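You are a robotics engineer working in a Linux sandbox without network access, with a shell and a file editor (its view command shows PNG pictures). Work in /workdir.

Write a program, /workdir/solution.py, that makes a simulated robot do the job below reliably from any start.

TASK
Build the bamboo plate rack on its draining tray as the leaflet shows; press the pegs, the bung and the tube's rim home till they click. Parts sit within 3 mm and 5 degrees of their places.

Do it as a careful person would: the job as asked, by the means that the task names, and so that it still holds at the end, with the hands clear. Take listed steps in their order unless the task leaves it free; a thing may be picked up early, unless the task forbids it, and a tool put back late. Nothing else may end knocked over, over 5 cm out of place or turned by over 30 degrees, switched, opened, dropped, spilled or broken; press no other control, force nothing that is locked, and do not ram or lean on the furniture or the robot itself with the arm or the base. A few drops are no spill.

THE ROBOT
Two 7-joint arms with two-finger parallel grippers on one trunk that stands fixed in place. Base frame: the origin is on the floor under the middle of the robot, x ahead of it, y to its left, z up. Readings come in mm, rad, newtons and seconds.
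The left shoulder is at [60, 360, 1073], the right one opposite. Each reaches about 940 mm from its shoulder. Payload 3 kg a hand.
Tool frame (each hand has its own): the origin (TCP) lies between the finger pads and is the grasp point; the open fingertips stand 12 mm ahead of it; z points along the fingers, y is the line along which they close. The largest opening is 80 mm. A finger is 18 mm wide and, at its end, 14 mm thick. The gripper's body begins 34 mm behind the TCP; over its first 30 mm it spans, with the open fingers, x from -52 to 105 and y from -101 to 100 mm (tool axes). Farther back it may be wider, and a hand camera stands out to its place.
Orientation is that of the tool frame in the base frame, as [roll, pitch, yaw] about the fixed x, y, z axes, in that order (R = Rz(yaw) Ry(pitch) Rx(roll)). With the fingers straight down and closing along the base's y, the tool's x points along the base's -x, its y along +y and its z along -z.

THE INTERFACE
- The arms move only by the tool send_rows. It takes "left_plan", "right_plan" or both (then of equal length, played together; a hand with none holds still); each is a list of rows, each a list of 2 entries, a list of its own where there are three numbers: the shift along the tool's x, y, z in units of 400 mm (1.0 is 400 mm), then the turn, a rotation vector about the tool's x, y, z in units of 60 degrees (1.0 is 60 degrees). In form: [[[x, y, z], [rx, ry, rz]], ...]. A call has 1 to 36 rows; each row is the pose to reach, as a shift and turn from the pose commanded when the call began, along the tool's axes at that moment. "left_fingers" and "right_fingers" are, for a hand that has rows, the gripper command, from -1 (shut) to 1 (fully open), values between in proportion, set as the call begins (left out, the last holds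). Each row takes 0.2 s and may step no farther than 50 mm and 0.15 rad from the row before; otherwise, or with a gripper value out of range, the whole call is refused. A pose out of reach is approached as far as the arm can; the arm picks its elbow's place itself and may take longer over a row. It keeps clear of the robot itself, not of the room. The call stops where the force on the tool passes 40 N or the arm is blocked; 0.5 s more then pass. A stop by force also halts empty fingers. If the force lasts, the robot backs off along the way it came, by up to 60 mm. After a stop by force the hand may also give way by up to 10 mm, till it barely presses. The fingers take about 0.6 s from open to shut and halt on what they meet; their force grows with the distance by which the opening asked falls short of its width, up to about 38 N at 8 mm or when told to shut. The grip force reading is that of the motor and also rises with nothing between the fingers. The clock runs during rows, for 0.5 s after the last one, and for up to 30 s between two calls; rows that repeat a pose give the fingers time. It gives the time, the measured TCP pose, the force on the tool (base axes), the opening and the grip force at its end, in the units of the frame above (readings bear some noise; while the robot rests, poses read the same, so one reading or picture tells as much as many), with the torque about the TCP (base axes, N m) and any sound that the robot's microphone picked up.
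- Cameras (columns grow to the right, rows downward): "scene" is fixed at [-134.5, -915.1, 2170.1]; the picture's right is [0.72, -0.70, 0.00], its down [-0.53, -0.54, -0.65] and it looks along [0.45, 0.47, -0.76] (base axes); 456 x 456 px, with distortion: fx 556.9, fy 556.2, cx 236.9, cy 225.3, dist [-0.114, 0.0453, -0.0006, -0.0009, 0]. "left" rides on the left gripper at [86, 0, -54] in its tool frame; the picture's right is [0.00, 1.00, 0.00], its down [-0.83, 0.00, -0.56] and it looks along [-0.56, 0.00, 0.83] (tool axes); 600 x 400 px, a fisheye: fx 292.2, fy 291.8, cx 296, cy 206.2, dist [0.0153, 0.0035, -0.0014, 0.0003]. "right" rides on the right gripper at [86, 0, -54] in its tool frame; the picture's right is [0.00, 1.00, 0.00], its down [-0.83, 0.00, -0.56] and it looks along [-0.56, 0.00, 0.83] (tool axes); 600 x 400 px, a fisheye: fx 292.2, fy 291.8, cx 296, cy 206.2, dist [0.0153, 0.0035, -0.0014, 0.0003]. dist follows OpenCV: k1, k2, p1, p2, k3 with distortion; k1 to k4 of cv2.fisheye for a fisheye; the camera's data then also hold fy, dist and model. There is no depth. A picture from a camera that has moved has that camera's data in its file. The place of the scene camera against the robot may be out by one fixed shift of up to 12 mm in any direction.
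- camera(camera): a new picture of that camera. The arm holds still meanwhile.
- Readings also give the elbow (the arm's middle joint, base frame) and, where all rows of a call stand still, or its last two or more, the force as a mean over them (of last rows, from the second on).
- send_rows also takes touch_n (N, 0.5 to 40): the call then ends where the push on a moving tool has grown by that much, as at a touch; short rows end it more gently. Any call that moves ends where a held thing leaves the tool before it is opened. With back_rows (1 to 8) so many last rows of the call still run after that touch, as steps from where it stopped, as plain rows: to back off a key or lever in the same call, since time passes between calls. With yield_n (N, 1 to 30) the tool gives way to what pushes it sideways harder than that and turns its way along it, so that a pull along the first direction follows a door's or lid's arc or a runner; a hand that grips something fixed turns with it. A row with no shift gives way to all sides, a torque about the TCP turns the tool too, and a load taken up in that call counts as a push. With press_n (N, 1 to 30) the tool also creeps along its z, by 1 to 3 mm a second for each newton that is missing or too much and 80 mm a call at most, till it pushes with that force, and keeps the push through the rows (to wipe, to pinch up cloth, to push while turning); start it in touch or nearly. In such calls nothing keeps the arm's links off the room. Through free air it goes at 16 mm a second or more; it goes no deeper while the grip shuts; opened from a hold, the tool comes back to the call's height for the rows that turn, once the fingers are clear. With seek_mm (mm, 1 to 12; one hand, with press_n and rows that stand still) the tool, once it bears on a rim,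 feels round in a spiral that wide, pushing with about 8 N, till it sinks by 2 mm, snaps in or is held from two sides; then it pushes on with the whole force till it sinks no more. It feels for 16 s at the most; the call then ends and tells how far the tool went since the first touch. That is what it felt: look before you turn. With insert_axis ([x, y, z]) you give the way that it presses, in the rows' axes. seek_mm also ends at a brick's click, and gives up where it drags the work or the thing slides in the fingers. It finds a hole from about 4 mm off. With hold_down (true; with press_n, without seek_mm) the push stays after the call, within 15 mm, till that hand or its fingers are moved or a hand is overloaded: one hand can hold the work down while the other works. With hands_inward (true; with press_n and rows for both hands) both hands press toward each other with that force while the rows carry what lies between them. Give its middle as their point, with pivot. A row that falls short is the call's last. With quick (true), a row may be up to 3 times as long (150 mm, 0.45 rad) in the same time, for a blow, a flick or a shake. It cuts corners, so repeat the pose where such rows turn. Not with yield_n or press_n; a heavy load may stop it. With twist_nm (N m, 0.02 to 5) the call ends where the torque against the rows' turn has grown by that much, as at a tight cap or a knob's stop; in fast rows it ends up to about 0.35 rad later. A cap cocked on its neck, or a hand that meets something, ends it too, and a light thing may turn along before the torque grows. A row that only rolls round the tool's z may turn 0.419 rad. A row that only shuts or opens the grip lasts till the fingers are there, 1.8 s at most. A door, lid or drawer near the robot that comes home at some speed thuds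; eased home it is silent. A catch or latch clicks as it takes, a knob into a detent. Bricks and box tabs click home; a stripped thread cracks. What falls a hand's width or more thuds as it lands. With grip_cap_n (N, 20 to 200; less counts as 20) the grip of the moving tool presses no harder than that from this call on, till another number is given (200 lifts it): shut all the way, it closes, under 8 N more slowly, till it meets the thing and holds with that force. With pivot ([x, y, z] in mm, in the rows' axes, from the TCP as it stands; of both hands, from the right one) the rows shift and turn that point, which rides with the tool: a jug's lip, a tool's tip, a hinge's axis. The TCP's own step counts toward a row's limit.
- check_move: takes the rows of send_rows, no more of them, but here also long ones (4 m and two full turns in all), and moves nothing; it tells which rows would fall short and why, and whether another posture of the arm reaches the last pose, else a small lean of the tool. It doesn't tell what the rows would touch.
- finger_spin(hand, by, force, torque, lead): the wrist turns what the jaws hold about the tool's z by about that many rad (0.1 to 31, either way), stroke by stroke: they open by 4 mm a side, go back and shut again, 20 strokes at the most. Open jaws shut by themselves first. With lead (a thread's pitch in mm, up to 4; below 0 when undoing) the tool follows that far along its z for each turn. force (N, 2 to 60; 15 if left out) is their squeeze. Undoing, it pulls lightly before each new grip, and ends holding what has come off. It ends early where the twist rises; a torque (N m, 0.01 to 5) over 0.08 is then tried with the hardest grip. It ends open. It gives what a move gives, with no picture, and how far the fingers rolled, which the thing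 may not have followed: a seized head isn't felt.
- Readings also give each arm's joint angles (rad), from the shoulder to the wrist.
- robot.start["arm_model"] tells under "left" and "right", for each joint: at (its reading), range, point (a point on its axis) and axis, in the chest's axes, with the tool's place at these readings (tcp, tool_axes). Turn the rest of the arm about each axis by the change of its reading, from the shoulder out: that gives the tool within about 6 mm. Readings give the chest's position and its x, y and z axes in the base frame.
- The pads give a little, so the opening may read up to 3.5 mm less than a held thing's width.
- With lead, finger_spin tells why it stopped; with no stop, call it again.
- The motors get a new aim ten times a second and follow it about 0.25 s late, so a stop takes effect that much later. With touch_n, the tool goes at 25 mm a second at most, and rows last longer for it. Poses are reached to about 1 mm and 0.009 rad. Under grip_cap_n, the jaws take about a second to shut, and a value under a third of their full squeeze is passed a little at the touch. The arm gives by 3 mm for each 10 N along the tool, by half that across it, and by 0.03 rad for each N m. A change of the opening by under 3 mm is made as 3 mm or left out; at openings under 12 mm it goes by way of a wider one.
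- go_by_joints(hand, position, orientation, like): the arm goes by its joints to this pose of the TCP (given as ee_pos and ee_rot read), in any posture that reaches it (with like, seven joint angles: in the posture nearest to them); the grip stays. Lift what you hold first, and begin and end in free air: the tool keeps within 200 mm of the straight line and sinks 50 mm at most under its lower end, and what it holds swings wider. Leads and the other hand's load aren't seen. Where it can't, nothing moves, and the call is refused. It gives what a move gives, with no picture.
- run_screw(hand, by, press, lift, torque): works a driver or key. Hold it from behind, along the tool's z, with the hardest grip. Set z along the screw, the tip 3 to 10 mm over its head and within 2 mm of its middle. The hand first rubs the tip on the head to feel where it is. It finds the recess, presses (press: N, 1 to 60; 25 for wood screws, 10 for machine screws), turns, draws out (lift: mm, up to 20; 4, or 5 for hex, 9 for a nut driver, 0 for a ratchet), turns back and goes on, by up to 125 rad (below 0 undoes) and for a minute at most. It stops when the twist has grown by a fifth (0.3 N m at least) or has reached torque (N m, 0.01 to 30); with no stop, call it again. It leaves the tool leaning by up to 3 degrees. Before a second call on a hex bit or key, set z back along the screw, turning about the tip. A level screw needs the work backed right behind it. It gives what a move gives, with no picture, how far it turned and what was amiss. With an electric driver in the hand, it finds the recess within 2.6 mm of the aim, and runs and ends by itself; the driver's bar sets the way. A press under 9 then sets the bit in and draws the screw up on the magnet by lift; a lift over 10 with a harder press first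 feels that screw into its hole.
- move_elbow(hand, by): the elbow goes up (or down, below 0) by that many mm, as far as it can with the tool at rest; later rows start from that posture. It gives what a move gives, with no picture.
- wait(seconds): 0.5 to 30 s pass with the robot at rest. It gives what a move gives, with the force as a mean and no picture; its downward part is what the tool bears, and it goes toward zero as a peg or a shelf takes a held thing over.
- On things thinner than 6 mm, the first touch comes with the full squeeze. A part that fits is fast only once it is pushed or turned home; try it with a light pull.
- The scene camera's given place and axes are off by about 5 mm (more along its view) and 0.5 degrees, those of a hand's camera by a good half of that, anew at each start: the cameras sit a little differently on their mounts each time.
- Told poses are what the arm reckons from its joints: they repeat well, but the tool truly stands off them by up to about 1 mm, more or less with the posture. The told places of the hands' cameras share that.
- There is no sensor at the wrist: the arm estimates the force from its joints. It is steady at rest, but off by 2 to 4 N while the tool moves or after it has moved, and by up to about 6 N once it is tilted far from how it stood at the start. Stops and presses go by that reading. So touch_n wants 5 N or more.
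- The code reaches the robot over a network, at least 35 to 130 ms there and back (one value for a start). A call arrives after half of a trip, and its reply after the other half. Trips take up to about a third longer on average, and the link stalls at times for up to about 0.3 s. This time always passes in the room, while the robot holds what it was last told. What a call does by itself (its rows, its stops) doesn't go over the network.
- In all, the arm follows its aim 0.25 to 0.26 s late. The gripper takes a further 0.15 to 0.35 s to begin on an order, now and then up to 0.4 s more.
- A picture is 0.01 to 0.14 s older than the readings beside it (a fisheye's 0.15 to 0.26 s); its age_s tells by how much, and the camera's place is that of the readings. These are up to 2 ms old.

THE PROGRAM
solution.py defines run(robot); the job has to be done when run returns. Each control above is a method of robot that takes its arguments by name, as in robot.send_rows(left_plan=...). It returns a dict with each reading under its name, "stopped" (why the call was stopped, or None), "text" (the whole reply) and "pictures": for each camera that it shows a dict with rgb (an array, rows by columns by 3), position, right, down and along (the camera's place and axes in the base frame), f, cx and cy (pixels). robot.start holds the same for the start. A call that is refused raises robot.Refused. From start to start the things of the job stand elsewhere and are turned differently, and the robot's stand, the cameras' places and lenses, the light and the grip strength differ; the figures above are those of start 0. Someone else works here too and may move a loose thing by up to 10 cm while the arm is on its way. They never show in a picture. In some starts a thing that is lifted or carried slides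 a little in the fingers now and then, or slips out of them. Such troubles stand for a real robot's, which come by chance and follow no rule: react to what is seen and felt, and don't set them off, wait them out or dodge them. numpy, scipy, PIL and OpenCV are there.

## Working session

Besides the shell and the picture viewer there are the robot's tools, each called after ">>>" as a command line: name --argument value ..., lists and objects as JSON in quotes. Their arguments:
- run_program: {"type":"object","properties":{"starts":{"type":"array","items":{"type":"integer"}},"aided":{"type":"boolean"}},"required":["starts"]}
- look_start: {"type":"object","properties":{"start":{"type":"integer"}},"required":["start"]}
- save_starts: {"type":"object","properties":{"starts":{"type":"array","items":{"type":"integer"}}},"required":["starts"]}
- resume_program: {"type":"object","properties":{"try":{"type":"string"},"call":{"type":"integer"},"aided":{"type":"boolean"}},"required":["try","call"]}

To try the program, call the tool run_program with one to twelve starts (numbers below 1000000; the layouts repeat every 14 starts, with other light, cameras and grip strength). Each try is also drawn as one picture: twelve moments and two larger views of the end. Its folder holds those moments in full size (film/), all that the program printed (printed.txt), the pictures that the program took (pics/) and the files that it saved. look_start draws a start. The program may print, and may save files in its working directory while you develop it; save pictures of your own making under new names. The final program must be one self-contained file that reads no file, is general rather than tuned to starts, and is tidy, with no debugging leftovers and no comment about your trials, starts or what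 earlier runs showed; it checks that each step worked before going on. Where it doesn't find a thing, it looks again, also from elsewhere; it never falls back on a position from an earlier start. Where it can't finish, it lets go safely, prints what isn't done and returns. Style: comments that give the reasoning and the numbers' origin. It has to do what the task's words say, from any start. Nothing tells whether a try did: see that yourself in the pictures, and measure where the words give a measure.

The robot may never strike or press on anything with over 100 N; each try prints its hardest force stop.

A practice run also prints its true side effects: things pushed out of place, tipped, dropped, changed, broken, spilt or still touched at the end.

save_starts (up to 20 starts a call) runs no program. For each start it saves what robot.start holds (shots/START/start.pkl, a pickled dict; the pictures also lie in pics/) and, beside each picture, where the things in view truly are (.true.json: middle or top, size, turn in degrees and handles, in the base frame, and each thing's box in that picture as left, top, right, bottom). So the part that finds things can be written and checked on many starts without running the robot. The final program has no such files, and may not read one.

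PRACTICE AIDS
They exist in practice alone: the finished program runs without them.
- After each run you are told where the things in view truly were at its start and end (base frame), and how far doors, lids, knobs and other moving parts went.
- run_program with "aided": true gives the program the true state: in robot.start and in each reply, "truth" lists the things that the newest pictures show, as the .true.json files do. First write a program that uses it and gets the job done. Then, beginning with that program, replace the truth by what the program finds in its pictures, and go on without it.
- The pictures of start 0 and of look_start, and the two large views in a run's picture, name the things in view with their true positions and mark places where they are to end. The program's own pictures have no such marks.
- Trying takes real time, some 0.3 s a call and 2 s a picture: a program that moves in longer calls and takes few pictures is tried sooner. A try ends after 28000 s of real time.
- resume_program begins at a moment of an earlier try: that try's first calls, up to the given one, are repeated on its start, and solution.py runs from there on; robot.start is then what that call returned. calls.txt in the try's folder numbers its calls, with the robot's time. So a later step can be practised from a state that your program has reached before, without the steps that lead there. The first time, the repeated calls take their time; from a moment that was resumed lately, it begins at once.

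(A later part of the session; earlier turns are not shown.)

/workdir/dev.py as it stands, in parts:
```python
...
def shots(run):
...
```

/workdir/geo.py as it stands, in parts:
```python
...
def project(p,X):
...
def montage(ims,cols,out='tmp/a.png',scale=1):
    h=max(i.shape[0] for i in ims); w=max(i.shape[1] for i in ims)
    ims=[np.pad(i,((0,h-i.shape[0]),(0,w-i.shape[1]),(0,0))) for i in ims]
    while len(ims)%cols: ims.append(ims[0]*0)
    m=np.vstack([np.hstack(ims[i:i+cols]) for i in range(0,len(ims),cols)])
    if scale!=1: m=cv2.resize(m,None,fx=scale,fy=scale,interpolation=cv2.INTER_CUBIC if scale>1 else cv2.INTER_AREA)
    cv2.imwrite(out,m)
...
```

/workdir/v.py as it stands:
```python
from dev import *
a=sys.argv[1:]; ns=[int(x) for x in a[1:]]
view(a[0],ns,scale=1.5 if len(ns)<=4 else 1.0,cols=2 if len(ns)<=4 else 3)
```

```bash
cd /workdir && grep -n -B7 -A3 "TROUBLE the arm fell" runs/032_start22/log.txt | cut -c1-330 | head -30; echo ......; grep -n -B7 -A3 "TROUBLE the arm fell" runs/032_start16/log.txt | cut -c1-330 | head -26
```

```text
66-refit sieve True ([-0.17  0.23 -0.  ] [0. 0. 0.]) pic48
67-   trace bung 0.84 [ 721.78 -269.73  750.43] [-0.16  0.23  0.96]
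68-   fits bung ((0.90 83.38) (0.90 83.44))
69-   fits bung ((0.97 82.14) (0.77 83.18) (0.49 79.84) (0.81 80.82) (0.91 83.31) (0.97 82.14))
70-found bung ((bung True)) [ 720.44 -268.94  750.02] [0. 0. 1.] pic48
71-plan bung right 0.36 [-74.95  34.11   0.21] [148.58  34.     0.  ] [ 0.    0.   24.48] [703.37 -84.76 753.  ] [0. 0. 1.] True
72-   #49 t121.0 send r n20 {'fingers': -0.05} p[ 661.7 -367.5  892. ] F[-0.7  0.3 -1.8] q3=-0.91 gap37.6 right hand out of reach, approached as far as the arm can: row 8 (row 8: joint 5, 6 at its end (1 is at the shoulder); short by 4.0 mm and 0.105 rad)
73:TROUBLE the arm fell short of its way
74-   #50 t121.8 send r n7  p[ 661.6 -367.5  893.8] F[-0.6  0.8 -2.9] q3=-0.91 gap37.6 right hand out of reach, approached as far as the arm can: row 1 (row 1: joint 5, 6 at its end (1 is at the shoulder); short by 17.0 mm and 0.0 rad)
75-   #51 t123.1 send r n5  p[ 659.4 -438.3  947.1] F[ 0.4  1.1 -2.9] q3=-0.93 gap37.6 right hand out of reach, approached as far as the arm can: row 3 (row 3: joint 5, 6 at its end (1 is at the shoulder); short by 10.0 mm and 0.017 rad)
76-   #52 t127.6 go_b r n0 {'hand': 'right'} p[ 659.9 -500.4  990.7] F[ 0.3 -0.7 -1.7] q3=-0.04 gap37.6 
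--
89-refit sieve True ([ 0.23 -0.06 -0.  ] [0. 0. 0.]) pic61
90-   trace bung 0.82 [ 720.99 -266.47  753.64] [ 0.   -0.95  0.32]
91-   fits bung ((0.64 91.27) (0.52 86.82))
92-   fits bung ((0.44 86.48) (0.52 87.60) (0.45 88.92) (0.51 87.77) (0.65 92.32) (0.97 82.37))
93-found bung ((bung True)) [ 720.57 -269.08  750.02] [0. 0. 1.] pic61
94-plan bung right 1.33 [-75.01  20.11   0.18] [118.58  20.     0.  ] [ 0.    0.   23.85] [703.37 -84.76 753.  ] [0. 0. 1.] True
95-   #62 t147.6 send r n20 {'fingers': -0.05} p[ 662.2 -368.4  892.9] F[ 1.  -1.7 -2.7] q3=-0.85 gap38.1 right hand out of reach, approached as far as the arm can: row 8 (row 8: joint 5, 6 at its end (1 is at the shoulder); short by 5.0 mm and 0.122 rad)
96:TROUBLE the arm fell short of its way
97-   #63 t148.4 send r n7  p[ 662.3 -368.4  895.1] F[ 1.3 -1.3 -3. ] q3=-0.85 gap38.1 right hand out of reach, approached as far as the arm can: row 1 (row 1: joint 5, 6 at its end (1 is at the shoulder); short by 17.0 mm and 0.0 rad)
98-   #64 t149.3 send r n5  p[ 660.1 -411.9  927.2] F[ 0.5  2.4 -1.8] q3=-0.86 gap38.1 right hand out of reach, approached as far as the arm can: row 2 (row 2: joint 5, 6 at its end (1 is at the shoulder); short by 10.0 mm and 0.0 rad)
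99-   #65 t153.9 go_b r n0 {'hand': 'right'} p[ 659.9 -499.8  990.4] F[ 2.   0.3 -2.5] q3=-0.03 gap38.1 
......
128-round view pic86
129-   trace bung 0.81 [ 659.91 -564.16  749.76] [0.1  0.82 0.57]
130-   fits bung ((0.98 85.59) (0.58 85.39))
131-   fits bung ((0.55 94.44) (0.55 90.08) (0.36 93.38) (0.28 94.58) (0.97 85.01) (0.52 84.73))
132-found bung ((bung True)) [ 660.07 -563.71  749.74] [-0.8   0.01  0.59] pic86
133-plan bung right 4.20 [81.28 28.52 -0.  ] [ 90. -25.   0.] [-2.99  0.05 16.  ] [ 660. -560.  750.] [ 0. -0.  1.] False
134-   #87 t227.6 send r n20 {'fingers': -0.05} p[ 633.3 -605.4  891.1] F[ 0.3  0.6 -0.5] q3=-0.77 gap38.5 right hand out of reach, approached as far as the arm can: row 10 (row 10: joint 5, 6 at its end (1 is at the shoulder); short by 3.0 mm and 0.035 rad)
135:TROUBLE the arm fell short of its way
136-   #88 t228.4 send r n7  p[ 633.2 -605.4  892.7] F[ 2.2  1.2 -0.8] q3=-0.77 gap38.5 right hand out of reach, approached as far as the arm can: row 1 (row 1: joint 5, 6 at its end (1 is at the shoulder); short by 18.0 mm and 0.0 rad)
137-   #89 t229.1 send r n4  p[ 632.9 -602.8  895. ] F[ 1.2  2.4 -1.4] q3=-0.78 gap38.5 right hand out of reach, approached as far as the arm can: row 1 (row 1: joint 5, 6 at its end (1 is at the shoulder); short by 34.0 mm and 0.0 rad)
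138-   #90 t233.7 go_b r n0 {'hand': 'right'} p[ 659.6 -500.2  989.4] F[ 1.9  0.  -1.8] q3=0.03 gap38.5 
--
147-round view pic99
148-   trace bung 0.73 [ 660.26 -564.84  749.64] [0.18 0.82 0.55]
149-   fits bung ((0.97 84.34) (0.60 84.62))
150-   fits bung ((0.59 87.33) (0.57 87.56) (0.42 87.31) (0.31 88.46) (0.97 84.45) (0.98 85.25))
151-found bung ((bung True)) [ 660.16 -563.72  749.74] [-0.8   0.01  0.59] pic99
152-plan bung right 5.32 [-99.48  -8.52   0.  ] [90. 45.  0.] [-2.99  0.05 16.  ] [ 820. -560.  750.] [-0.  0.  1.] False
153-   #100 t255.3 send r n20 {'fingers': -0.05} p[ 603.8 -659.8  890.2] F[ 0.8 -0.2 -1.6] q3=-0.60 gap38.1 right hand out of reach, approached as far as the arm can: row 9 (row 9: joint 6 at its end (1 is at the shoulder); short by 2.0 mm and 0.087 rad)
154:TROUBLE the arm fell short of its way
155-   #101 t256.1 send r n7  p[ 603.  -659.2  898.3] F[ 0.5  1.1 -1.8] q3=-0.61 gap38.1 right hand out of reach, approached as far as the arm can: row 1 (row 1: joint 5, 6 at its end (1 is at the shoulder); short by 11.0 mm and 0.0 rad)
156-   #102 t256.8 send r n5  p[ 605.  -650.9  904.6] F[ 1.1  0.1 -1.6] q3=-0.63 gap38.1 right hand out of reach, approached as far as the arm can: row 1 (row 1: joint 5, 6 at its end (1 is at the shoulder); short by 28.0 mm and 0.0 rad)
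157-   #103 t261.4 go_b r n0 {'hand': 'right'} p[ 659.8 -499.9  989.9] F[ 2.7 -1.2 -0.4] q3=-0.01 gap38.1 
--
166-round view pic112
167-   trace bung 0.75 [ 661.76 -561.52  750.88] [-0.81 -0.54  0.23]
```

```bash
cd /workdir && awk '/^found tube/{c++} c==1' runs/032_start24/log.txt | grep -v '^   #\|^   view' | cut -c1-220 | head -60
```

```text
found tube ((tube True)) [ 837.43 -338.76  792.5 ] [0. 0. 1.] pic544
plan tube right 0.83 [131.96  50.    -0.  ] [132.31  50.     0.01] [ 0.    0.   94.61] [ 848.72 -111.64  805.02] [-0. -0.  1.] True
   fits tube ((0.55 105.43) (0.55 105.43))
refit tube True ([ 0.63 -0.48 -0.  ] [0. 0. 0.]) pic546
gripped 52.90 ([-0.06  0.25  0.1 ] [ 0.11  0.08 -0.17])
   fits tray ((1.00 29.00))
refit tray True ([-0.28 -0.41 -0.  ] [-0.    0.   -0.13]) pic551
   fits tube ((0.24 76.08) (0.28 79.14) (0.33 67.54) (0.25 76.41) (0.20 77.67) (0.22 76.79) (0.27 78.98) (0.33 66.64) (0.22 76.11) (0.17 76.19) (0.13 78.57) (0.13 78.71) (0.22 68.55) (0.14 79.97) (0.16 80.78) (0.10 80.24
held tube 0.33 ([ 8.53 -5.63  0.42] [-2.96 -5.11  0.  ]) pic551
sight tube ([-0.07 -0.05  0.  ] [ 0.01  0.05 -0.  ]) ([-0.02  0.01  0.  ] [-0. -0. -0.]) (0.33 67.55) (0.97 38.00) pic551
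sight tube ([-0.05 -0.16 -0.01] [ 0.09  0.03 -0.  ]) ([ 0.02 -0.    0.  ] [-0.   -0.    0.03]) (0.42 54.88) (1.00 52.00) pic554
tap tube 8.72 [0. 0.] [1.05 0.74]
tap tube 8.92 [-0.55  0.51] [-0.55  0.92]
tap tube 8.82 [ 0.09 -1.06] [ 0.42 -0.31]
tap tube 9.02 [0.79 1.03] [1.06 1.51]
tap tube 8.92 [-1.48 -0.26] [-0.32 -0.44]
tap tube 8.72 [ 1.41 -0.9 ] [ 1.76 -0.59]
   fits tray ((1.00 59.00))
refit tray True ([-0.01 -0.09  0.  ] [ 0.   -0.   -0.05]) pic569
   fits tube ((0.23 77.09) (0.22 77.14) (0.34 66.58) (0.32 63.46) (0.20 82.95) (0.19 79.96) (0.24 77.94) (0.32 74.46) (0.33 67.33) (0.25 83.21) (0.19 82.63) (0.19 82.69) (0.24 73.60) (0.24 71.50) (0.21 85.79) (0.18 84.19
held tube 0.34 ([ 8.63 -6.19  0.87] [-3.04 -5.21  0.  ]) pic569
sight tube ([ 0.   -0.17 -0.  ] [-0.02 -0.   -0.  ]) ([-0.01  0.    0.  ] [-0. -0. -0.]) (0.34 67.59) (0.95 62.00) pic569
sight tube ([-0.03 -0.04 -0.  ] [-0.08 -0.02  0.  ]) ([0.09 0.21 0.  ] [-0.   -0.    0.06]) (0.41 53.99) (0.97 58.00) pic572
tap tube 9.16 [0. 0.] [-0.34  0.38]
tap tube 9.26 [-0.55  0.51] [-0.2   0.52]
tap tube 9.17 [ 0.09 -1.06] [ 0.97 -2.38]
tap tube 9.66 [0.79 1.03] [1.29 1.83]
tap tube 9.16 [-1.48 -0.26] [-0.69  0.19]
tap tube 9.26 [ 1.41 -0.9 ] [ 2.29 -0.27]
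tap tube 9.55 [-0.48  1.77] [0.6  2.58]
tap tube 9.57 [-0.92 -1.76] [-0.79 -1.28]
tap tube 9.66 [1.99 0.73] [1.7  1.65]
tap tube 9.56 [-2.08  0.86] [-1.26  1.35]
   fits tray ((1.00 66.00))
refit tray True ([ 0.34 -0.08 -0.  ] [ 0.   -0.   -0.02]) pic595
   fits tube ((0.24 79.10) (0.27 80.16) (0.33 71.58) (0.31 64.50) (0.19 80.75) (0.20 79.57) (0.25 80.99) (0.30 72.43) (0.31 65.37) (0.24 82.34) (0.19 82.51) (0.20 84.68) (0.25 74.49) (0.17 66.56) (0.19 85.60) (0.12 86.13
held tube 0.33 ([ 8.65 -6.26  1.04] [-3.04 -5.21  0.  ]) pic595
sight tube ([ 0.13 -0.12  0.  ] [ 0.01 -0.07  0.  ]) ([-0.03  0.    0.  ] [-0. -0. -0.]) (0.35 70.62) (0.96 69.00) pic595
sight tube ([-0.01 -0.03  0.01] [-0.06  0.04 -0.  ]) ([0.14 0.36 0.  ] [-0.   -0.    0.08]) (0.40 52.05) (0.96 55.00) pic598
tap tube 9.13 [0. 0.] [0.   0.11]
tap tube 9.23 [-0.55  0.51] [-0.37  0.18]
tap tube 9.03 [ 0.09 -1.06] [ 0.88 -0.6 ]
tap tube 9.43 [0.79 1.03] [1.18 0.9 ]
tap tube 9.43 [-1.48 -0.26] [-0.92  0.5 ]
tap tube 9.23 [ 1.41 -0.9 ] [ 0.75 -1.02]
tap tube 9.63 [-0.48  1.77] [-0.42  1.61]
tap tube 9.64 [-0.92 -1.76] [-0.82 -1.45]
tap tube 9.43 [1.99 0.73] [1.69 0.93]
tap tube 9.53 [-2.08  0.86] [-1.79  1.57]
tap tube 8.73 [ 1.   -2.15] [ 1.9  -2.28]
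tap tube 10.13 [0.75 2.37] [1.4  2.96]
tap tube 9.62 [-2.25 -1.3 ] [-1.67 -0.11]
tap tube 9.23 [ 2.64 -0.59] [ 3.04 -0.58]
tap tube 9.43 [-1.61  2.3 ] [-0.63  2.49]
tap tube 9.53 [-0.38 -2.88] [-0.25 -2.44]
TROUBLE the tube does not go in
   fits tube ((0.96 81.10) (0.30 83.15) (0.39 74.47) (0.26 83.39) (0.24 87.00) (0.98 80.92) (0.34 82.81) (0.29 74.54) (0.30 83.00) (0.18 87.95) (0.53 83.51) (0.22 87.06) (0.23 77.42) (0.17 87.11) (0.12 92.38) (0.36 89.24
held tube 0.96 ([-0.65 -0.39 -0.45] [0.03 0.16 0.  ]) pic634
down tube -0.75 ([-0.2  -0.15 -0.75] [-0.03  0.06  0.06])
round view pic639
```

```bash
cd /workdir && grep -n -B14 -A16 "^tap peg 33" runs/032_start26/log.txt | grep -v '   view' | cut -c1-250; grep -n "SLIPPED peg" -B12 -A22 runs/032_start26/log.txt | grep -v '   view' | cut -c1-250
```

```text
886-   #498 t1124.1 send r n20  p[648.9 -95.5 826. ] F[-0.9 -1.8 -2.7] q3=0.20 gap11.8 stops so far: 1, the hardest at 40 N
887-   #499 t1127.1 send r n12  p[621.7  38.7 863.9] F[ 0.8  0.8 -0.1] q3=0.30 gap11.8 stops so far: 1, the hardest at 40 N
888-   fits tray ((0.96 111.95))
889-refit tray True ([-0.66  0.06  0.  ] [ 0.   -0.    0.04]) pic500
890-   fits peg ((0.28 16.61))
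891-held peg 0.28 ([ 0.08 -0.79  0.1 ] [-0.07 -0.1  -0.  ]) pic500
892-sight peg ([ 0.05 -0.8   0.  ] [ 0.07 -0.06  0.  ]) ([-0.09 -0.08 -0.  ] [ 0.   -0.    0.02]) (0.26 17.59) (0.95 115.71) pic500
893-   #501 t1129.1 send r n3  p[616.3  70.  863.9] F[-0.2 -1.3 -1.9] q3=0.31 gap11.5 stops so far: 1, the hardest at 40 N
894-   #502 t1130.4 send r n7 {'touch_n': 10} p[616.3  70.2 861.2] F[-1.3 -0.4 -1.3] q3=0.31 gap11.5 stops so far: 1, the hardest at 40 N | stopped in row 4 (right hand): TOUCH
895-sight peg ([ 0.09 -0.28 -0.  ] [ 0.04 -0.01 -0.  ]) ([ 0.3   0.18 -0.  ] [ 0.   -0.   -0.04]) (0.00 6.48) (0.98 111.52) pic503
896-   #504 t1132.4 send r n7 {'touch_n': 12} p[617.2  69.3 861.4] F[-0.6 -1.  -1.6] q3=0.31 gap11.5 stops so far: 1, the hardest at 40 N | stopped in row 5 (right hand): TOUCH
897:tap peg 33.29 [-0.83 -5.94] [ 0.26 -0.59]
898-   #505 t1133.8 send r n4  p[617.4  69.6 870.3] F[-0.8 -0.9 -3.3] q3=0.32 gap11.5 stops so far: 1, the hardest at 40 N
907-   #506 t1136.2 send r n8  p[619.6  40.5 885.2] F[-2.1 -1.  -1.3] q3=0.33 gap11.5 stops so far: 1, the hardest at 40 N
908-   fits tray ((0.99 114.82))
909-refit tray True ([-0.18 -0.2   0.  ] [ 0.   -0.    0.01]) pic507
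910-   fits peg ((0.68 19.43) (0.44 8.25) (0.27 25.15) (0.31 7.72) (0.14 31.22))
911-held peg 0.68 ([ 1.23 -1.59 -0.46] [-0.22 -0.48 -0.  ]) pic507
912-sight peg ([-0.07 -0.18 -0.  ] [ 0.08  0.01 -0.  ]) ([-0.27 -0.1  -0.  ] [ 0.   -0.   -0.07]) (0.72 19.43) (0.97 117.49) pic507
913-   #508 t1138.5 send r n3  p[616.1  69.9 885.1] F[-2.4 -0.3 -1.6] q3=0.34 gap11.5 stops so far: 1, the hardest at 40 N
761-   #439 t996.2 send r n9 {'touch_n': 10} p[ 757.8 -248.1  806.4] F[ 0.1  0.6 -0.4] q3=-0.04 gap21.4 stops so far: 1, the hardest at 40 N
762-   #440 t998.2 send r n5 {'fingers': -1.0} p[ 757.8 -248.1  806.2] F[-0.5  1.1 -0.4] q3=-0.04 gap12.2 stops so far: 1, the hardest at 40 N
763-gripped 12.20 ([-0.05 -0.27 -0.2 ] [-0.02 -0.   -0.03])
772-   #441 t1003.1 send r n20  p[694.6  -7.4 837.4] F[-0.5  0.5 -1.9] q3=-0.02 gap0.0 stops so far: 1, the hardest at 40 N | stopped in row 18 (right hand): the held thing left the tool; the commanded pose is now the measured one
773:SLIPPED peg [694.46  -7.2  779.28]
774-TROUBLE the peg slipped out of the fingers
775-   #442 t1004.5 send r n4  p[694.8  -7.6 882.2] F[-0.5  0.5 -3.6] q3=-0.02 gap0.0 stops so far: 1, the hardest at 40 N
776-   #443 t1009.6 send r n20 {'fingers': 1.0} p[700.9  -6.4 902.5] F[-0.4 -0.5 -1.8] q3=0.18 gap79.9 stops so far: 1, the hardest at 40 N
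777-   #444 t1012.2 send r n10 {'fingers': 1.0} p[704.   -7.4 910.6] F[-0.6 -1.1 -1.9] q3=0.20 gap79.9 stops so far: 1, the hardest at 40 N
778-round view pic445
779-   #446 t1014.4 send r n8 {'fingers': 1.0} p[624.3 112.5 910.1] F[-0.5 -0.4 -1.7] q3=0.23 gap79.9 stops so far: 1, the hardest at 40 N
780-round view pic447
781-   #448 t1016.6 send r n8 {'fingers': 1.0} p[534.6  -6.8 909.6] F[-0.3 -1.3 -3.2] q3=0.15 gap79.9 stops so far: 1, the hardest at 40 N
782-round view pic449
783-   #450 t1018.8 send r n8 {'fingers': 1.0} p[ 624.1 -127.4  908.9] F[-0.6  0.3 -1.2] q3=0.04 gap79.9 stops so far: 1, the hardest at 40 N
784-round view pic451
785-   fits tray ((0.94 678.94))
786-refit tray True ([-0.91  0.53  0.  ] [-0.   -0.   -0.05]) pic451
787-   trace peg 0.98 [704.46 -45.7  778.46] [-0.02  0.02  1.  ]
788-   fits peg ((0.98 131.15) (0.82 124.13))
789-   fits peg ((0.98 130.77) (0.77 133.91) (0.76 123.99) (0.82 124.08) (0.98 130.25) (0.02 130.77))
790-found peg ((peg True)) [704.24 -45.82 779.25] [0. 0. 1.] pic451
791-plan peg left 0.00 [-160.16   -0.      0.  ] [-157.94   -0.      0.01] [ 0.  0. 62.] [688.8   59.49 803.26] [-0.  0.  1.] True
792-   #452 t1026.5 send r n20  p[ 652.  -411.   969.5] F[-0.5  1.7 -0.6] q3=-0.08 gap79.9 stops so far: 1, the hardest at 40 N
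793-   #453 t1028.9 send r n9  p[ 659.9 -499.6  989.1] F[ 0.1 -0.7 -1.3] q3=-0.19 gap79.9 stops so far: 1, the hardest at 40 N
794-   #454 t1033.5 send l n20 {'fingers': -0.47} p[699.2  28.  890.7] F[ 0.   1.3 -0.8] q3=0.44 gap21.4 stops so far: 1, the hardest at 40 N
795-   #455 t1035.5 send l n7 {'fingers': -0.47} p[705.  -45.7 847.9] F[-0.5  1.7 -0.6] q3=0.47 gap21.4 stops so far: 1, the hardest at 40 N
```

```bash
cd /workdir && ./py v.py 032_start24 546 551 554 634; sed -n 270,285p src/f_job.py
```

```text
        """Fit the held part, which may have slid down in the fingers and swung about the pads as it did."""
        part, tool = self.load, picture.tool
        # Small parts show too little of that: a guess would fit by chance. A peg's slide is felt instead.
        large = part.kind in BARS + ("tube", "rim")
        slides = (0, 5, 10, 15) if large else (0,)
        swings = (0, -6, 6, -12, 12) if large or (part.kind == "peg" and self.felt_slide) else (0,)
        play = 2.0 if part.kind in BARS or self.felt_slide else 1.0
        guesses = [Guess(raised(tool @ pose_of(pitch=swing) @ inverse(self.hold), -slide),
                         lambda: [pinched(part, tool, play), swaying(picture)], (8, 4, 3),
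                         0.04 * (bool(slide) + bool(swing)))
                   for slide in slides for swing in swings]
        share = best_fit([picture], part, self.scene, guesses, enough=0.8 if part.kind in BARS else np.inf)
        note("held", part.kind, share, miss_of(part.pose, guesses[0].pose), picture)
        if share < 0.3:
            part.pose = guesses[0].pose
```

View /workdir/tmp/a.png

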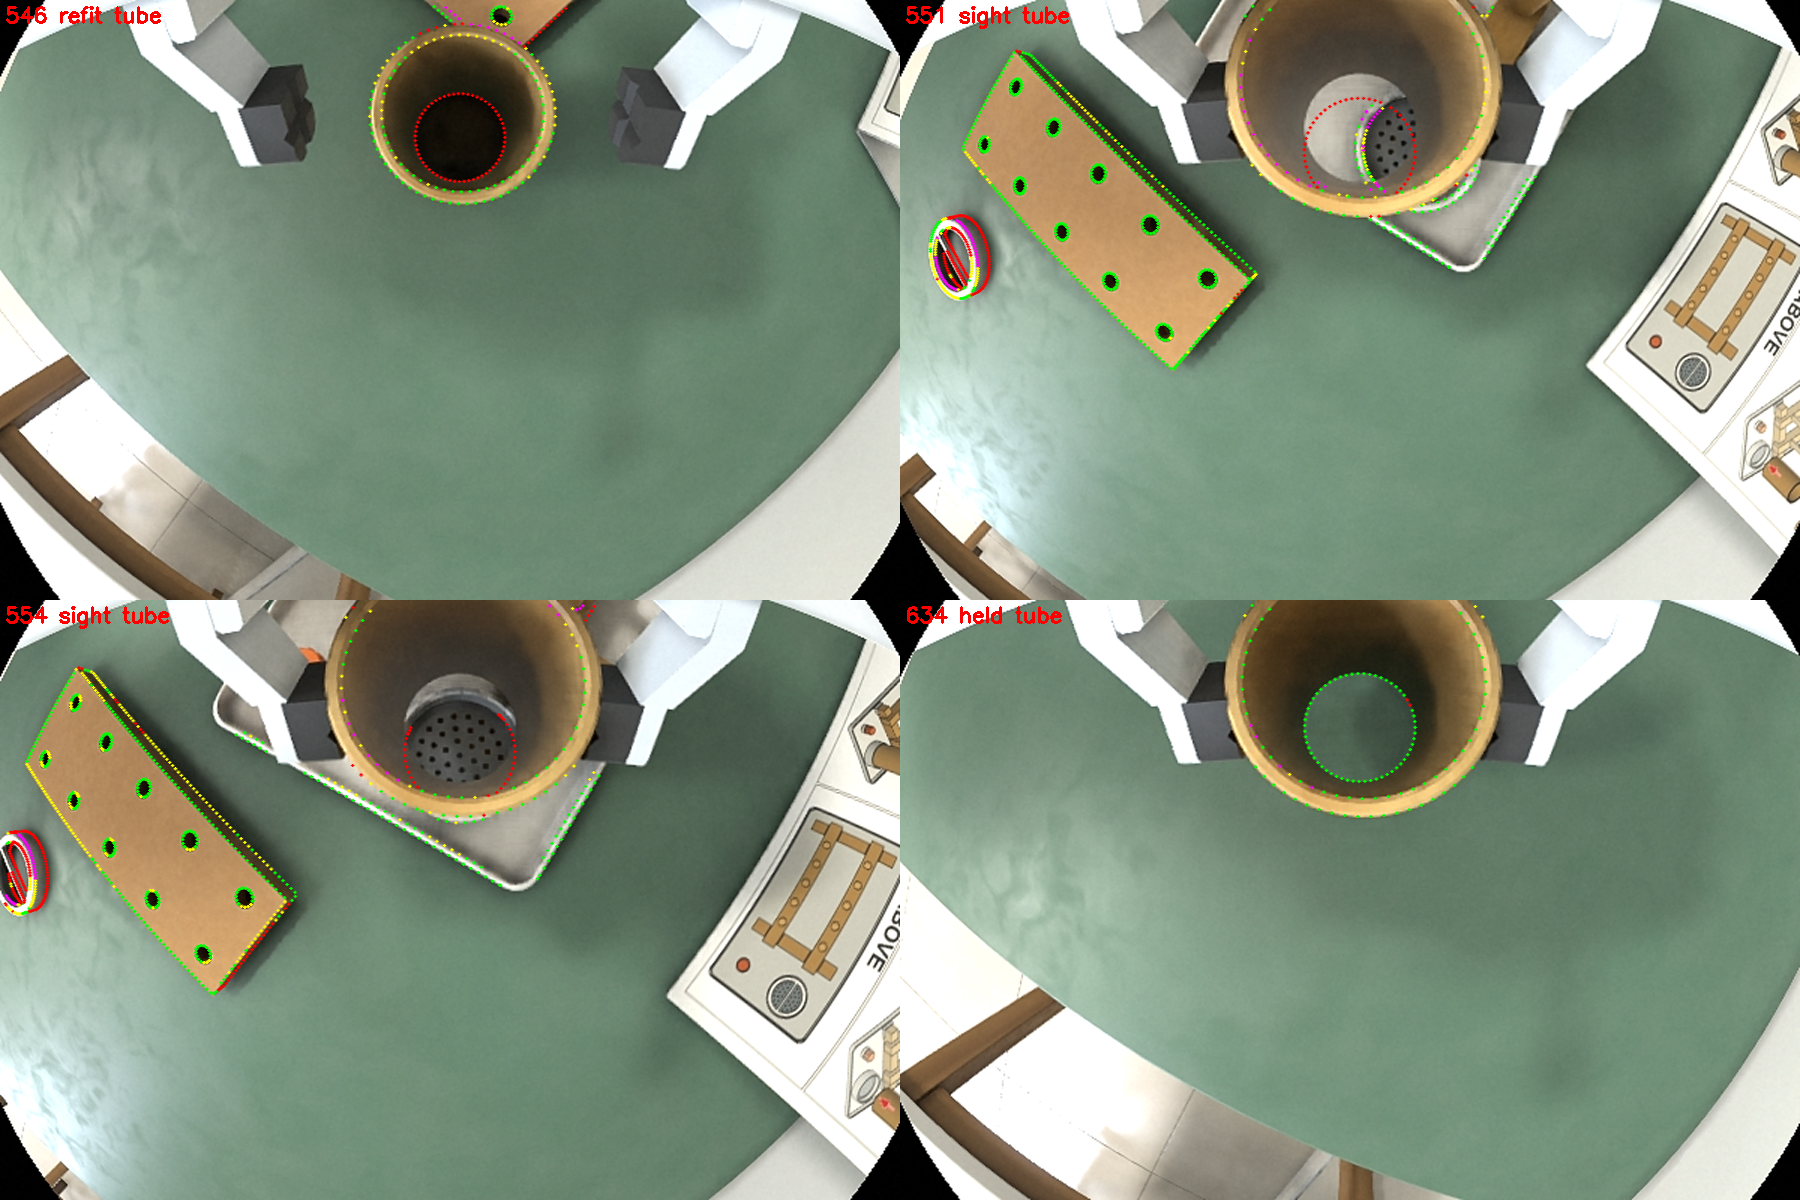

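```bash
cd /workdir && python3 - <<'E'
import glob,re,numpy as np,collections
D=collections.defaultdict(list)
for f in sorted(glob.glob('runs/0[23]*/log.txt')):
    L=open(f).read().splitlines()
    for i,l in enumerate(L):
        if l.startswith('held'):
            w=re.sub(r'[\[\]()]',' ',l).split()
            try: v=list(map(float,w[2:9]))
            except: continue
            first=re.sub(r'[\[\]()]',' ',L[i-1]).split()
            nxt=[x.split()[2] for x in L[i:i+25] if x.startswith(('tap','down'))][:2]
            D[w[1]].append((f.split('/')[1],v[0],float(first[2]),np.round(v[1:4],1),np.round(v[4:7],1),nxt,w[-1]))
for k,v in D.items():
    s=np.array([x[1] for x in v]); print(k,len(v),np.percentile(s,[0,5,25,50,75]).round(2))
    if k!='peg':
      for x in v:
        if np.linalg.norm(x[3])>3.2 or np.linalg.norm(x[4])>3: print('    ',*x)
E
```

```text
bung 43 [0.2  0.42 0.7  0.88 0.95]
     026_start2 0.96 0.92 [-0.6  2.1 -3.7] [ 0.1  0.  -0. ] ['4.78'] pic37
     026_start9 1.0 0.93 [-0.4  0.6 -4. ] [0. 0. 0.] ['5.83', '4.03'] pic39
foot 49 [0.81 0.87 0.94 0.96 0.99]
rail 64 [0.63 0.65 0.73 0.81 0.94]
     025_start2 0.76 0.76 [ 2.7 -0.  -2.8] [0.  0.2 0.1] ['2.80', '2.70'] pic168
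     026_start2 0.84 0.84 [ 1.   0.3 -3.3] [ 0.   2.1 -0. ] ['1.63'] pic107
     027_start0 0.79 0.79 [-3.6  0.9 -3. ] [-0.1  0.4 -0.2] ['5.82', '5.72'] pic156
     032_start22 0.8 0.8 [ 2.2 -1.  -3.7] [ 0.  -4.2  0.1] ['9.19', '8.62'] pic249
     032_start22 0.9 0.9 [ 1.8  1.2 -4.3] [-0.  -5.1 -0. ] ['0.25'] pic268
     032_start26 0.76 0.52 [ 4.   0.9 -0.4] [-0.   0.1  0.3] ['0.61'] pic281
peg 228 [0.   0.49 0.73 0.9  0.96]
sieve 16 [0.04 0.11 0.23 0.36 0.41]
     027_start0 0.13 0.04 [  0.3   0.  -15. ] [-0. -0.  0.] ['0.78'] pic404
     027_start10 0.36 0.19 [ 0.9 -0.2 -5.2] [ 0. -0.  0.] ['-2.02'] pic345
tube 17 [0.31 0.33 0.4  0.86 0.92]
     029_start1 0.92 0.66 [  0.   -0.8 -15.8] [ 0.2 -0.   0. ] ['1.17'] pic528
     032_start24 0.33 0.24 [ 8.5 -5.6  0.4] [-3.  -5.1  0. ] ['8.72', '8.92'] pic551
     032_start24 0.34 0.23 [ 8.6 -6.2  0.9] [-3.  -5.2  0. ] ['9.16', '9.26'] pic569
     032_start24 0.33 0.24 [ 8.6 -6.3  1. ] [-3.  -5.2  0. ] ['9.13', '9.23'] pic595
rim 16 [0.61 0.62 0.75 0.86 0.92]
     029_start13 0.85 0.85 [-3.1  0.4  0.9] [-0.2  0.2 -0.1] ['1.68'] pic436
     032_start24 0.68 0.68 [ 1.5  1.9 -2.7] [ 0.1 -0.   0. ] ['4.84'] pic693
```

```bash
cd /workdir && grep -n "sieve" runs/032_start16/log.txt | grep -v "^.*refit\|fits sieve ((0...... ......))" | cut -c1-230 | sed -n 1,200p | awk '/DROP sieve/{p=1} p' | head -24; grep -n "round view" runs/032_start16/log.txt | awk -F'pic' '$2>530 && $2<548'
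```

```text
907:DROP sieve 13 20 [ 693.25 -234.85  803.3 ]
911:SLIPPED sieve [ 725.97 -216.89  744.61]
912:TROUBLE the sieve slipped out of the fingers
926:   trace sieve 0.87 [ 711.   -250.7   760.84] [-0.05 -0.8   0.6 ]
927:   fits sieve ((0.10 60.13))
928:   fits sieve ((0.06 62.36) (0.07 64.06) (0.06 62.36) (0.08 64.05) (0.10 68.08) (0.07 63.83))
929:   trace sieve 0.52 [757.56 -82.94 766.13] [-0.99 -0.09  0.09]
930:   fits sieve ((0.07 96.68))
931:   fits sieve ((0.08 93.17) (0.13 110.45) (0.08 93.35) (0.13 110.45) (0.11 105.20) (0.07 63.83))
932:   trace sieve 0.50 [ 712.38 -219.47  765.92] [-0.05 -1.   -0.05]
933:   fits sieve ((0.07 107.86))
934:   fits sieve ((0.09 90.45) (0.08 119.79) (0.08 91.11) (0.08 119.80) (0.07 95.27) (0.07 63.83))
935:found sieve ((sieve False)) [ 725.97 -216.89  744.61] [-0.  0.  1.] pic545
960:   trace sieve 0.82 [ 710.13 -251.53  762.03] [-0.05 -0.83  0.55]
961:   fits sieve ((0.09 78.93))
962:   fits sieve ((0.02 64.23) (0.06 70.44) (0.03 64.23) (0.06 70.44) (0.09 79.22) (0.05 59.95))
963:   trace sieve 0.53 [ 715.3  -227.44  746.93] [ 0.03 -0.18  0.98]
964:   fits sieve ((0.07 112.90))
965:   fits sieve ((0.09 79.97) (0.06 100.47) (0.09 79.97) (0.07 100.46) (0.07 111.24) (0.05 59.95))
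966:   trace sieve 0.48 [761.31 -91.35 765.23] [0.85 0.5  0.17]
967:   fits sieve ((0.08 73.10))
968:   fits sieve ((0.02 89.65) (0.02 102.70) (0.03 89.64) (0.02 102.70) (0.06 73.60) (0.05 59.95))
969:found sieve ((sieve False)) [ 725.97 -216.89  744.61] [-0.  0.  1.] pic571
970:TROUBLE the sieve is nowhere to be seen
915:round view pic539
917:round view pic541
919:round view pic543
921:round view pic545
```

```bash
cd /workdir && cat > tmp/t_b.py <<'E'
from dev import *
ps=[p for p in shots('032_start16') if p.number in (539,541,543,545) and p.what=='round']
ims=[]
for p in ps:
    c=p.project(np.array([711,-244,753.])).astype(int)
    im=np.clip(p.rgb[:,:,::-1],0,255).astype(np.uint8)
    im=cv2.copyMakeBorder(im,80,80,80,80,0)[c[1]+10:c[1]+150,c[0]+10:c[0]+150]
    ims.append(np.ascontiguousarray(cv2.resize(im,None,fx=3,fy=3,interpolation=cv2.INTER_CUBIC)[::-1,::-1]))
montage(ims,4)
E
./py tmp/t_b.py; cat py; grep -n "def montage" -A8 geo.py
```

```text
#!/bin/sh
cd /workdir; PYTHONPATH=$PYTHONPATH:/workdir exec python3 "$@"
54:def montage(ims,cols,out='tmp/a.png',scale=1):
55-    h=max(i.shape[0] for i in ims); w=max(i.shape[1] for i in ims)
56-    ims=[np.pad(i,((0,h-i.shape[0]),(0,w-i.shape[1]),(0,0))) for i in ims]
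57-    while len(ims)%cols: ims.append(ims[0]*0)
58-    m=np.vstack([np.hstack(ims[i:i+cols]) for i in range(0,len(ims),cols)])
59-    if scale!=1: m=cv2.resize(m,None,fx=scale,fy=scale,interpolation=cv2.INTER_CUBIC if scale>1 else cv2.INTER_AREA)
60-    cv2.imwrite(out,m)
61-def sheet(files,cols=4,scale=0.75,out='tmp/a.png'):
62-    ims=[]
```

View /workdir/tmp/a.png

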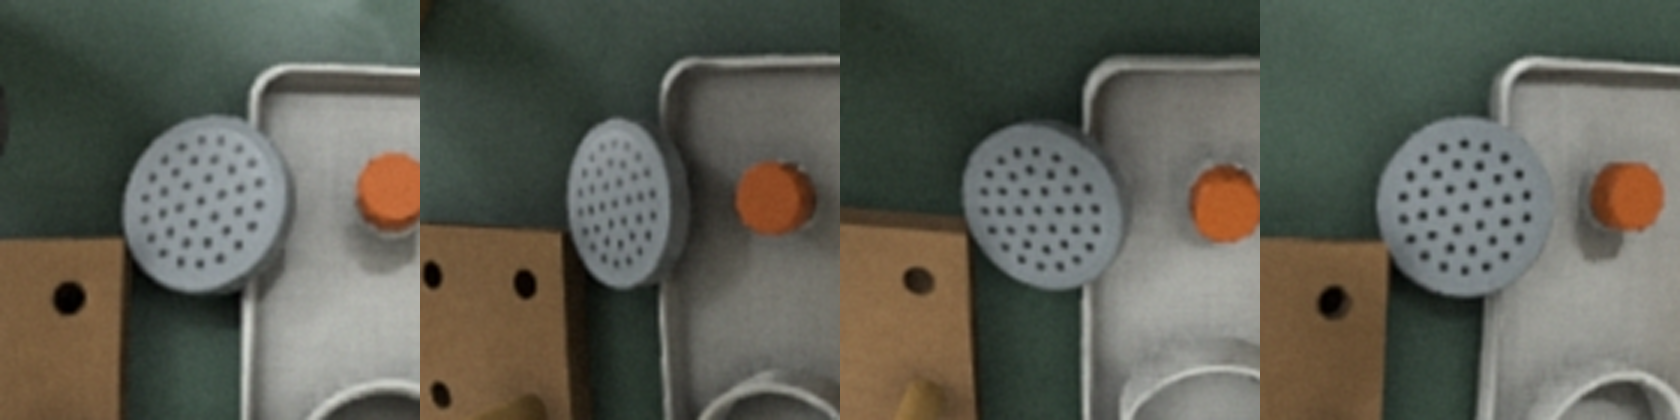

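```bash
cd /workdir && mkdir -p old/src8 && cp src/*.py old/src8/ && grep -h "^found \(sieve\|rim\)" runs/0[23]*/log.txt -H | cut -c1-150 | awk '{print}' | sed 's/runs.//; s/.log.txt//' | awk -F: '{c[$1]++; if (c[$1]<=2) print}'; sed -n 80,120p dev.py
```

```text
027_start0:found sieve ((sieve True)) [ 922.83 -426.23  744.5 ] [-0.  0.  1.] pic372
027_start0:found sieve ((sieve True)) [ 922.73 -425.93  744.5 ] [-0. -0.  1.] pic381
027_start10:found sieve ((sieve False)) [ 851.23 -111.81  748.01] [ 0. -0.  1.] pic364
027_start10:found sieve ((sieve False)) [ 851.88 -111.64  748.01] [ 0. -0.  1.] pic390
030_start14:found sieve ((sieve True)) [ 923.94 -423.12  744.5 ] [-0.  0.  1.] pic492
030_start14:found sieve ((sieve True)) [ 923.79 -423.42  744.5 ] [-0. -0.  1.] pic507
030_start17:found sieve ((sieve True)) [ 657.65 -437.08  744.5 ] [-0.  0.  1.] pic616
032_start16:found sieve ((sieve False)) [ 725.97 -216.89  744.61] [-0.  0.  1.] pic545
032_start16:found sieve ((sieve False)) [ 725.97 -216.89  744.61] [-0.  0.  1.] pic571
032_start22:found sieve ((sieve False)) [ 732.89 -197.32  744.6 ] [-0. -0.  1.] pic781
032_start22:found sieve ((sieve False)) [ 732.89 -197.32  744.6 ] [-0. -0.  1.] pic807
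032_start24:found sieve ((sieve True)) [ 723.1  -303.29  755.06] [-0.46  0.04  0.89] pic505
032_start24:found rim ((rim True)) [ 647.48 -327.17  749.5 ] [-0.  0.  1.] pic680
032_start26:found sieve ((sieve True)) [ 895.7  -380.47  744.5 ] [ 0. -0. -1.] pic536
032_start26:found sieve ((sieve True)) [ 876.98 -364.85  744.5 ] [ 0. -0. -1.] pic549
        if isinstance(par,int): t.attach(scene[par])
    return scene
def note(*w):
    if VERBOSE[0]:
        def f(x):
            if isinstance(x,(tuple,list)): return '('+' '.join(f(y) for y in x)+')'
            return '%.2f'%x if isinstance(x,(float,np.floating)) else str(x)
        print(*[f(x) for x in w])
VERBOSE=[True]
def table_of(run):
    s=pickle.load(open(sorted(glob.glob(f'/workdir/runs/{run}*/shots.pkl'))[0],'rb'))[-1]
    return cv2.boxPoints(cv2.minAreaRect(np.float32(s['table']).reshape(-1,2)))
```

```bash
cd /workdir && cat > tmp/t_b.py <<'E'
from dev import *
ims=[]
for run,n,c0 in (('032_start22',781,(733,-197,753.)),('032_start24',505,(723,-303,755.))):
  ps=[p for p in shots(run) if n-7<=p.number<=n and p.what=='round']
  for p in ps:
    c=p.project(np.array(c0)).astype(int)
    im=np.clip(p.rgb[:,:,::-1],0,255).astype(np.uint8)
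    im=cv2.copyMakeBorder(im,100,100,100,100,0)[c[1]:c[1]+200,c[0]:c[0]+200]
    ims.append(np.ascontiguousarray(cv2.resize(im,None,fx=2,fy=2,interpolation=cv2.INTER_CUBIC)[::-1,::-1]))
montage(ims,4)
E
./py tmp/t_b.py; grep -A22 "^SLIPPED sieve" runs/032_start22/log.txt | grep -v '^   #' | cut -c1-160;  grep -A22 "^SLIPPED sieve" runs/032_start24/log.txt | grep -v '^   #' | cut -c1-160
```

```text
SLIPPED sieve [ 732.89 -197.32  744.6 ]
TROUBLE the sieve slipped out of the fingers
round view pic775
round view pic777
round view pic779
round view pic781
   fits tray ((0.80 585.97))
refit tray True ([-2.26 -1.36  0.  ] [-0.   -0.    0.53]) pic781
   fits holder ((0.90 489.19))
refit holder True ([-2.11  1.67 -0.  ] [ 0.   -0.    0.02]) pic781
   trace sieve 0.94 [ 735.78 -194.24  778.23] [-0.36 -0.89  0.27]
   fits sieve ((0.31 95.61))
   fits sieve ((0.19 80.11) (0.22 85.01) (0.19 80.11) (0.22 85.00) (0.32 99.59) (0.00 0.00))
   trace sieve 0.62 [ 739.83 -182.42  772.19] [-0.35 -0.89  0.3 ]
   fits sieve ((0.28 72.14))
   fits sieve ((0.12 73.68) (0.17 80.07) (0.12 73.68) (0.18 80.06) (0.29 78.46) (0.00 0.00))
   trace sieve 0.50 [770.92 -26.4  807.28] [0.06 0.98 0.18]
   fits sieve ((0.08 132.79))
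SLIPPED sieve [ 737.54 -279.45  744.62]
TROUBLE the sieve slipped out of the fingers
round view pic499
round view pic501
round view pic503
round view pic505
   fits holder ((0.93 1427.02))
refit holder True ([0.79 0.33 0.  ] [-0.    0.    0.11]) pic505
   trace sieve 1.00 [ 723.73 -304.01  757.69] [-0.06  0.65 -0.76]
   fits sieve ((0.93 192.33))
   fits sieve ((0.53 90.73) (0.58 92.28) (0.53 90.73) (0.57 92.28) (0.93 187.68) (0.03 46.42))
found sieve ((sieve True)) [ 723.1  -303.29  755.06] [-0.46  0.04  0.89] pic505
plan sieve right 2.94 [120.13   3.73 -15.12] [132.41  27.     0.01] [ 0.    0.   18.78] [ 848.7  -112.48  748.02] [ 0. -0.  1.] True
   fits sieve ((1.00 73.49))
refit sieve True ([0.37 0.62 0.17] [ 0.02 -0.   -0.04]) pic507
```

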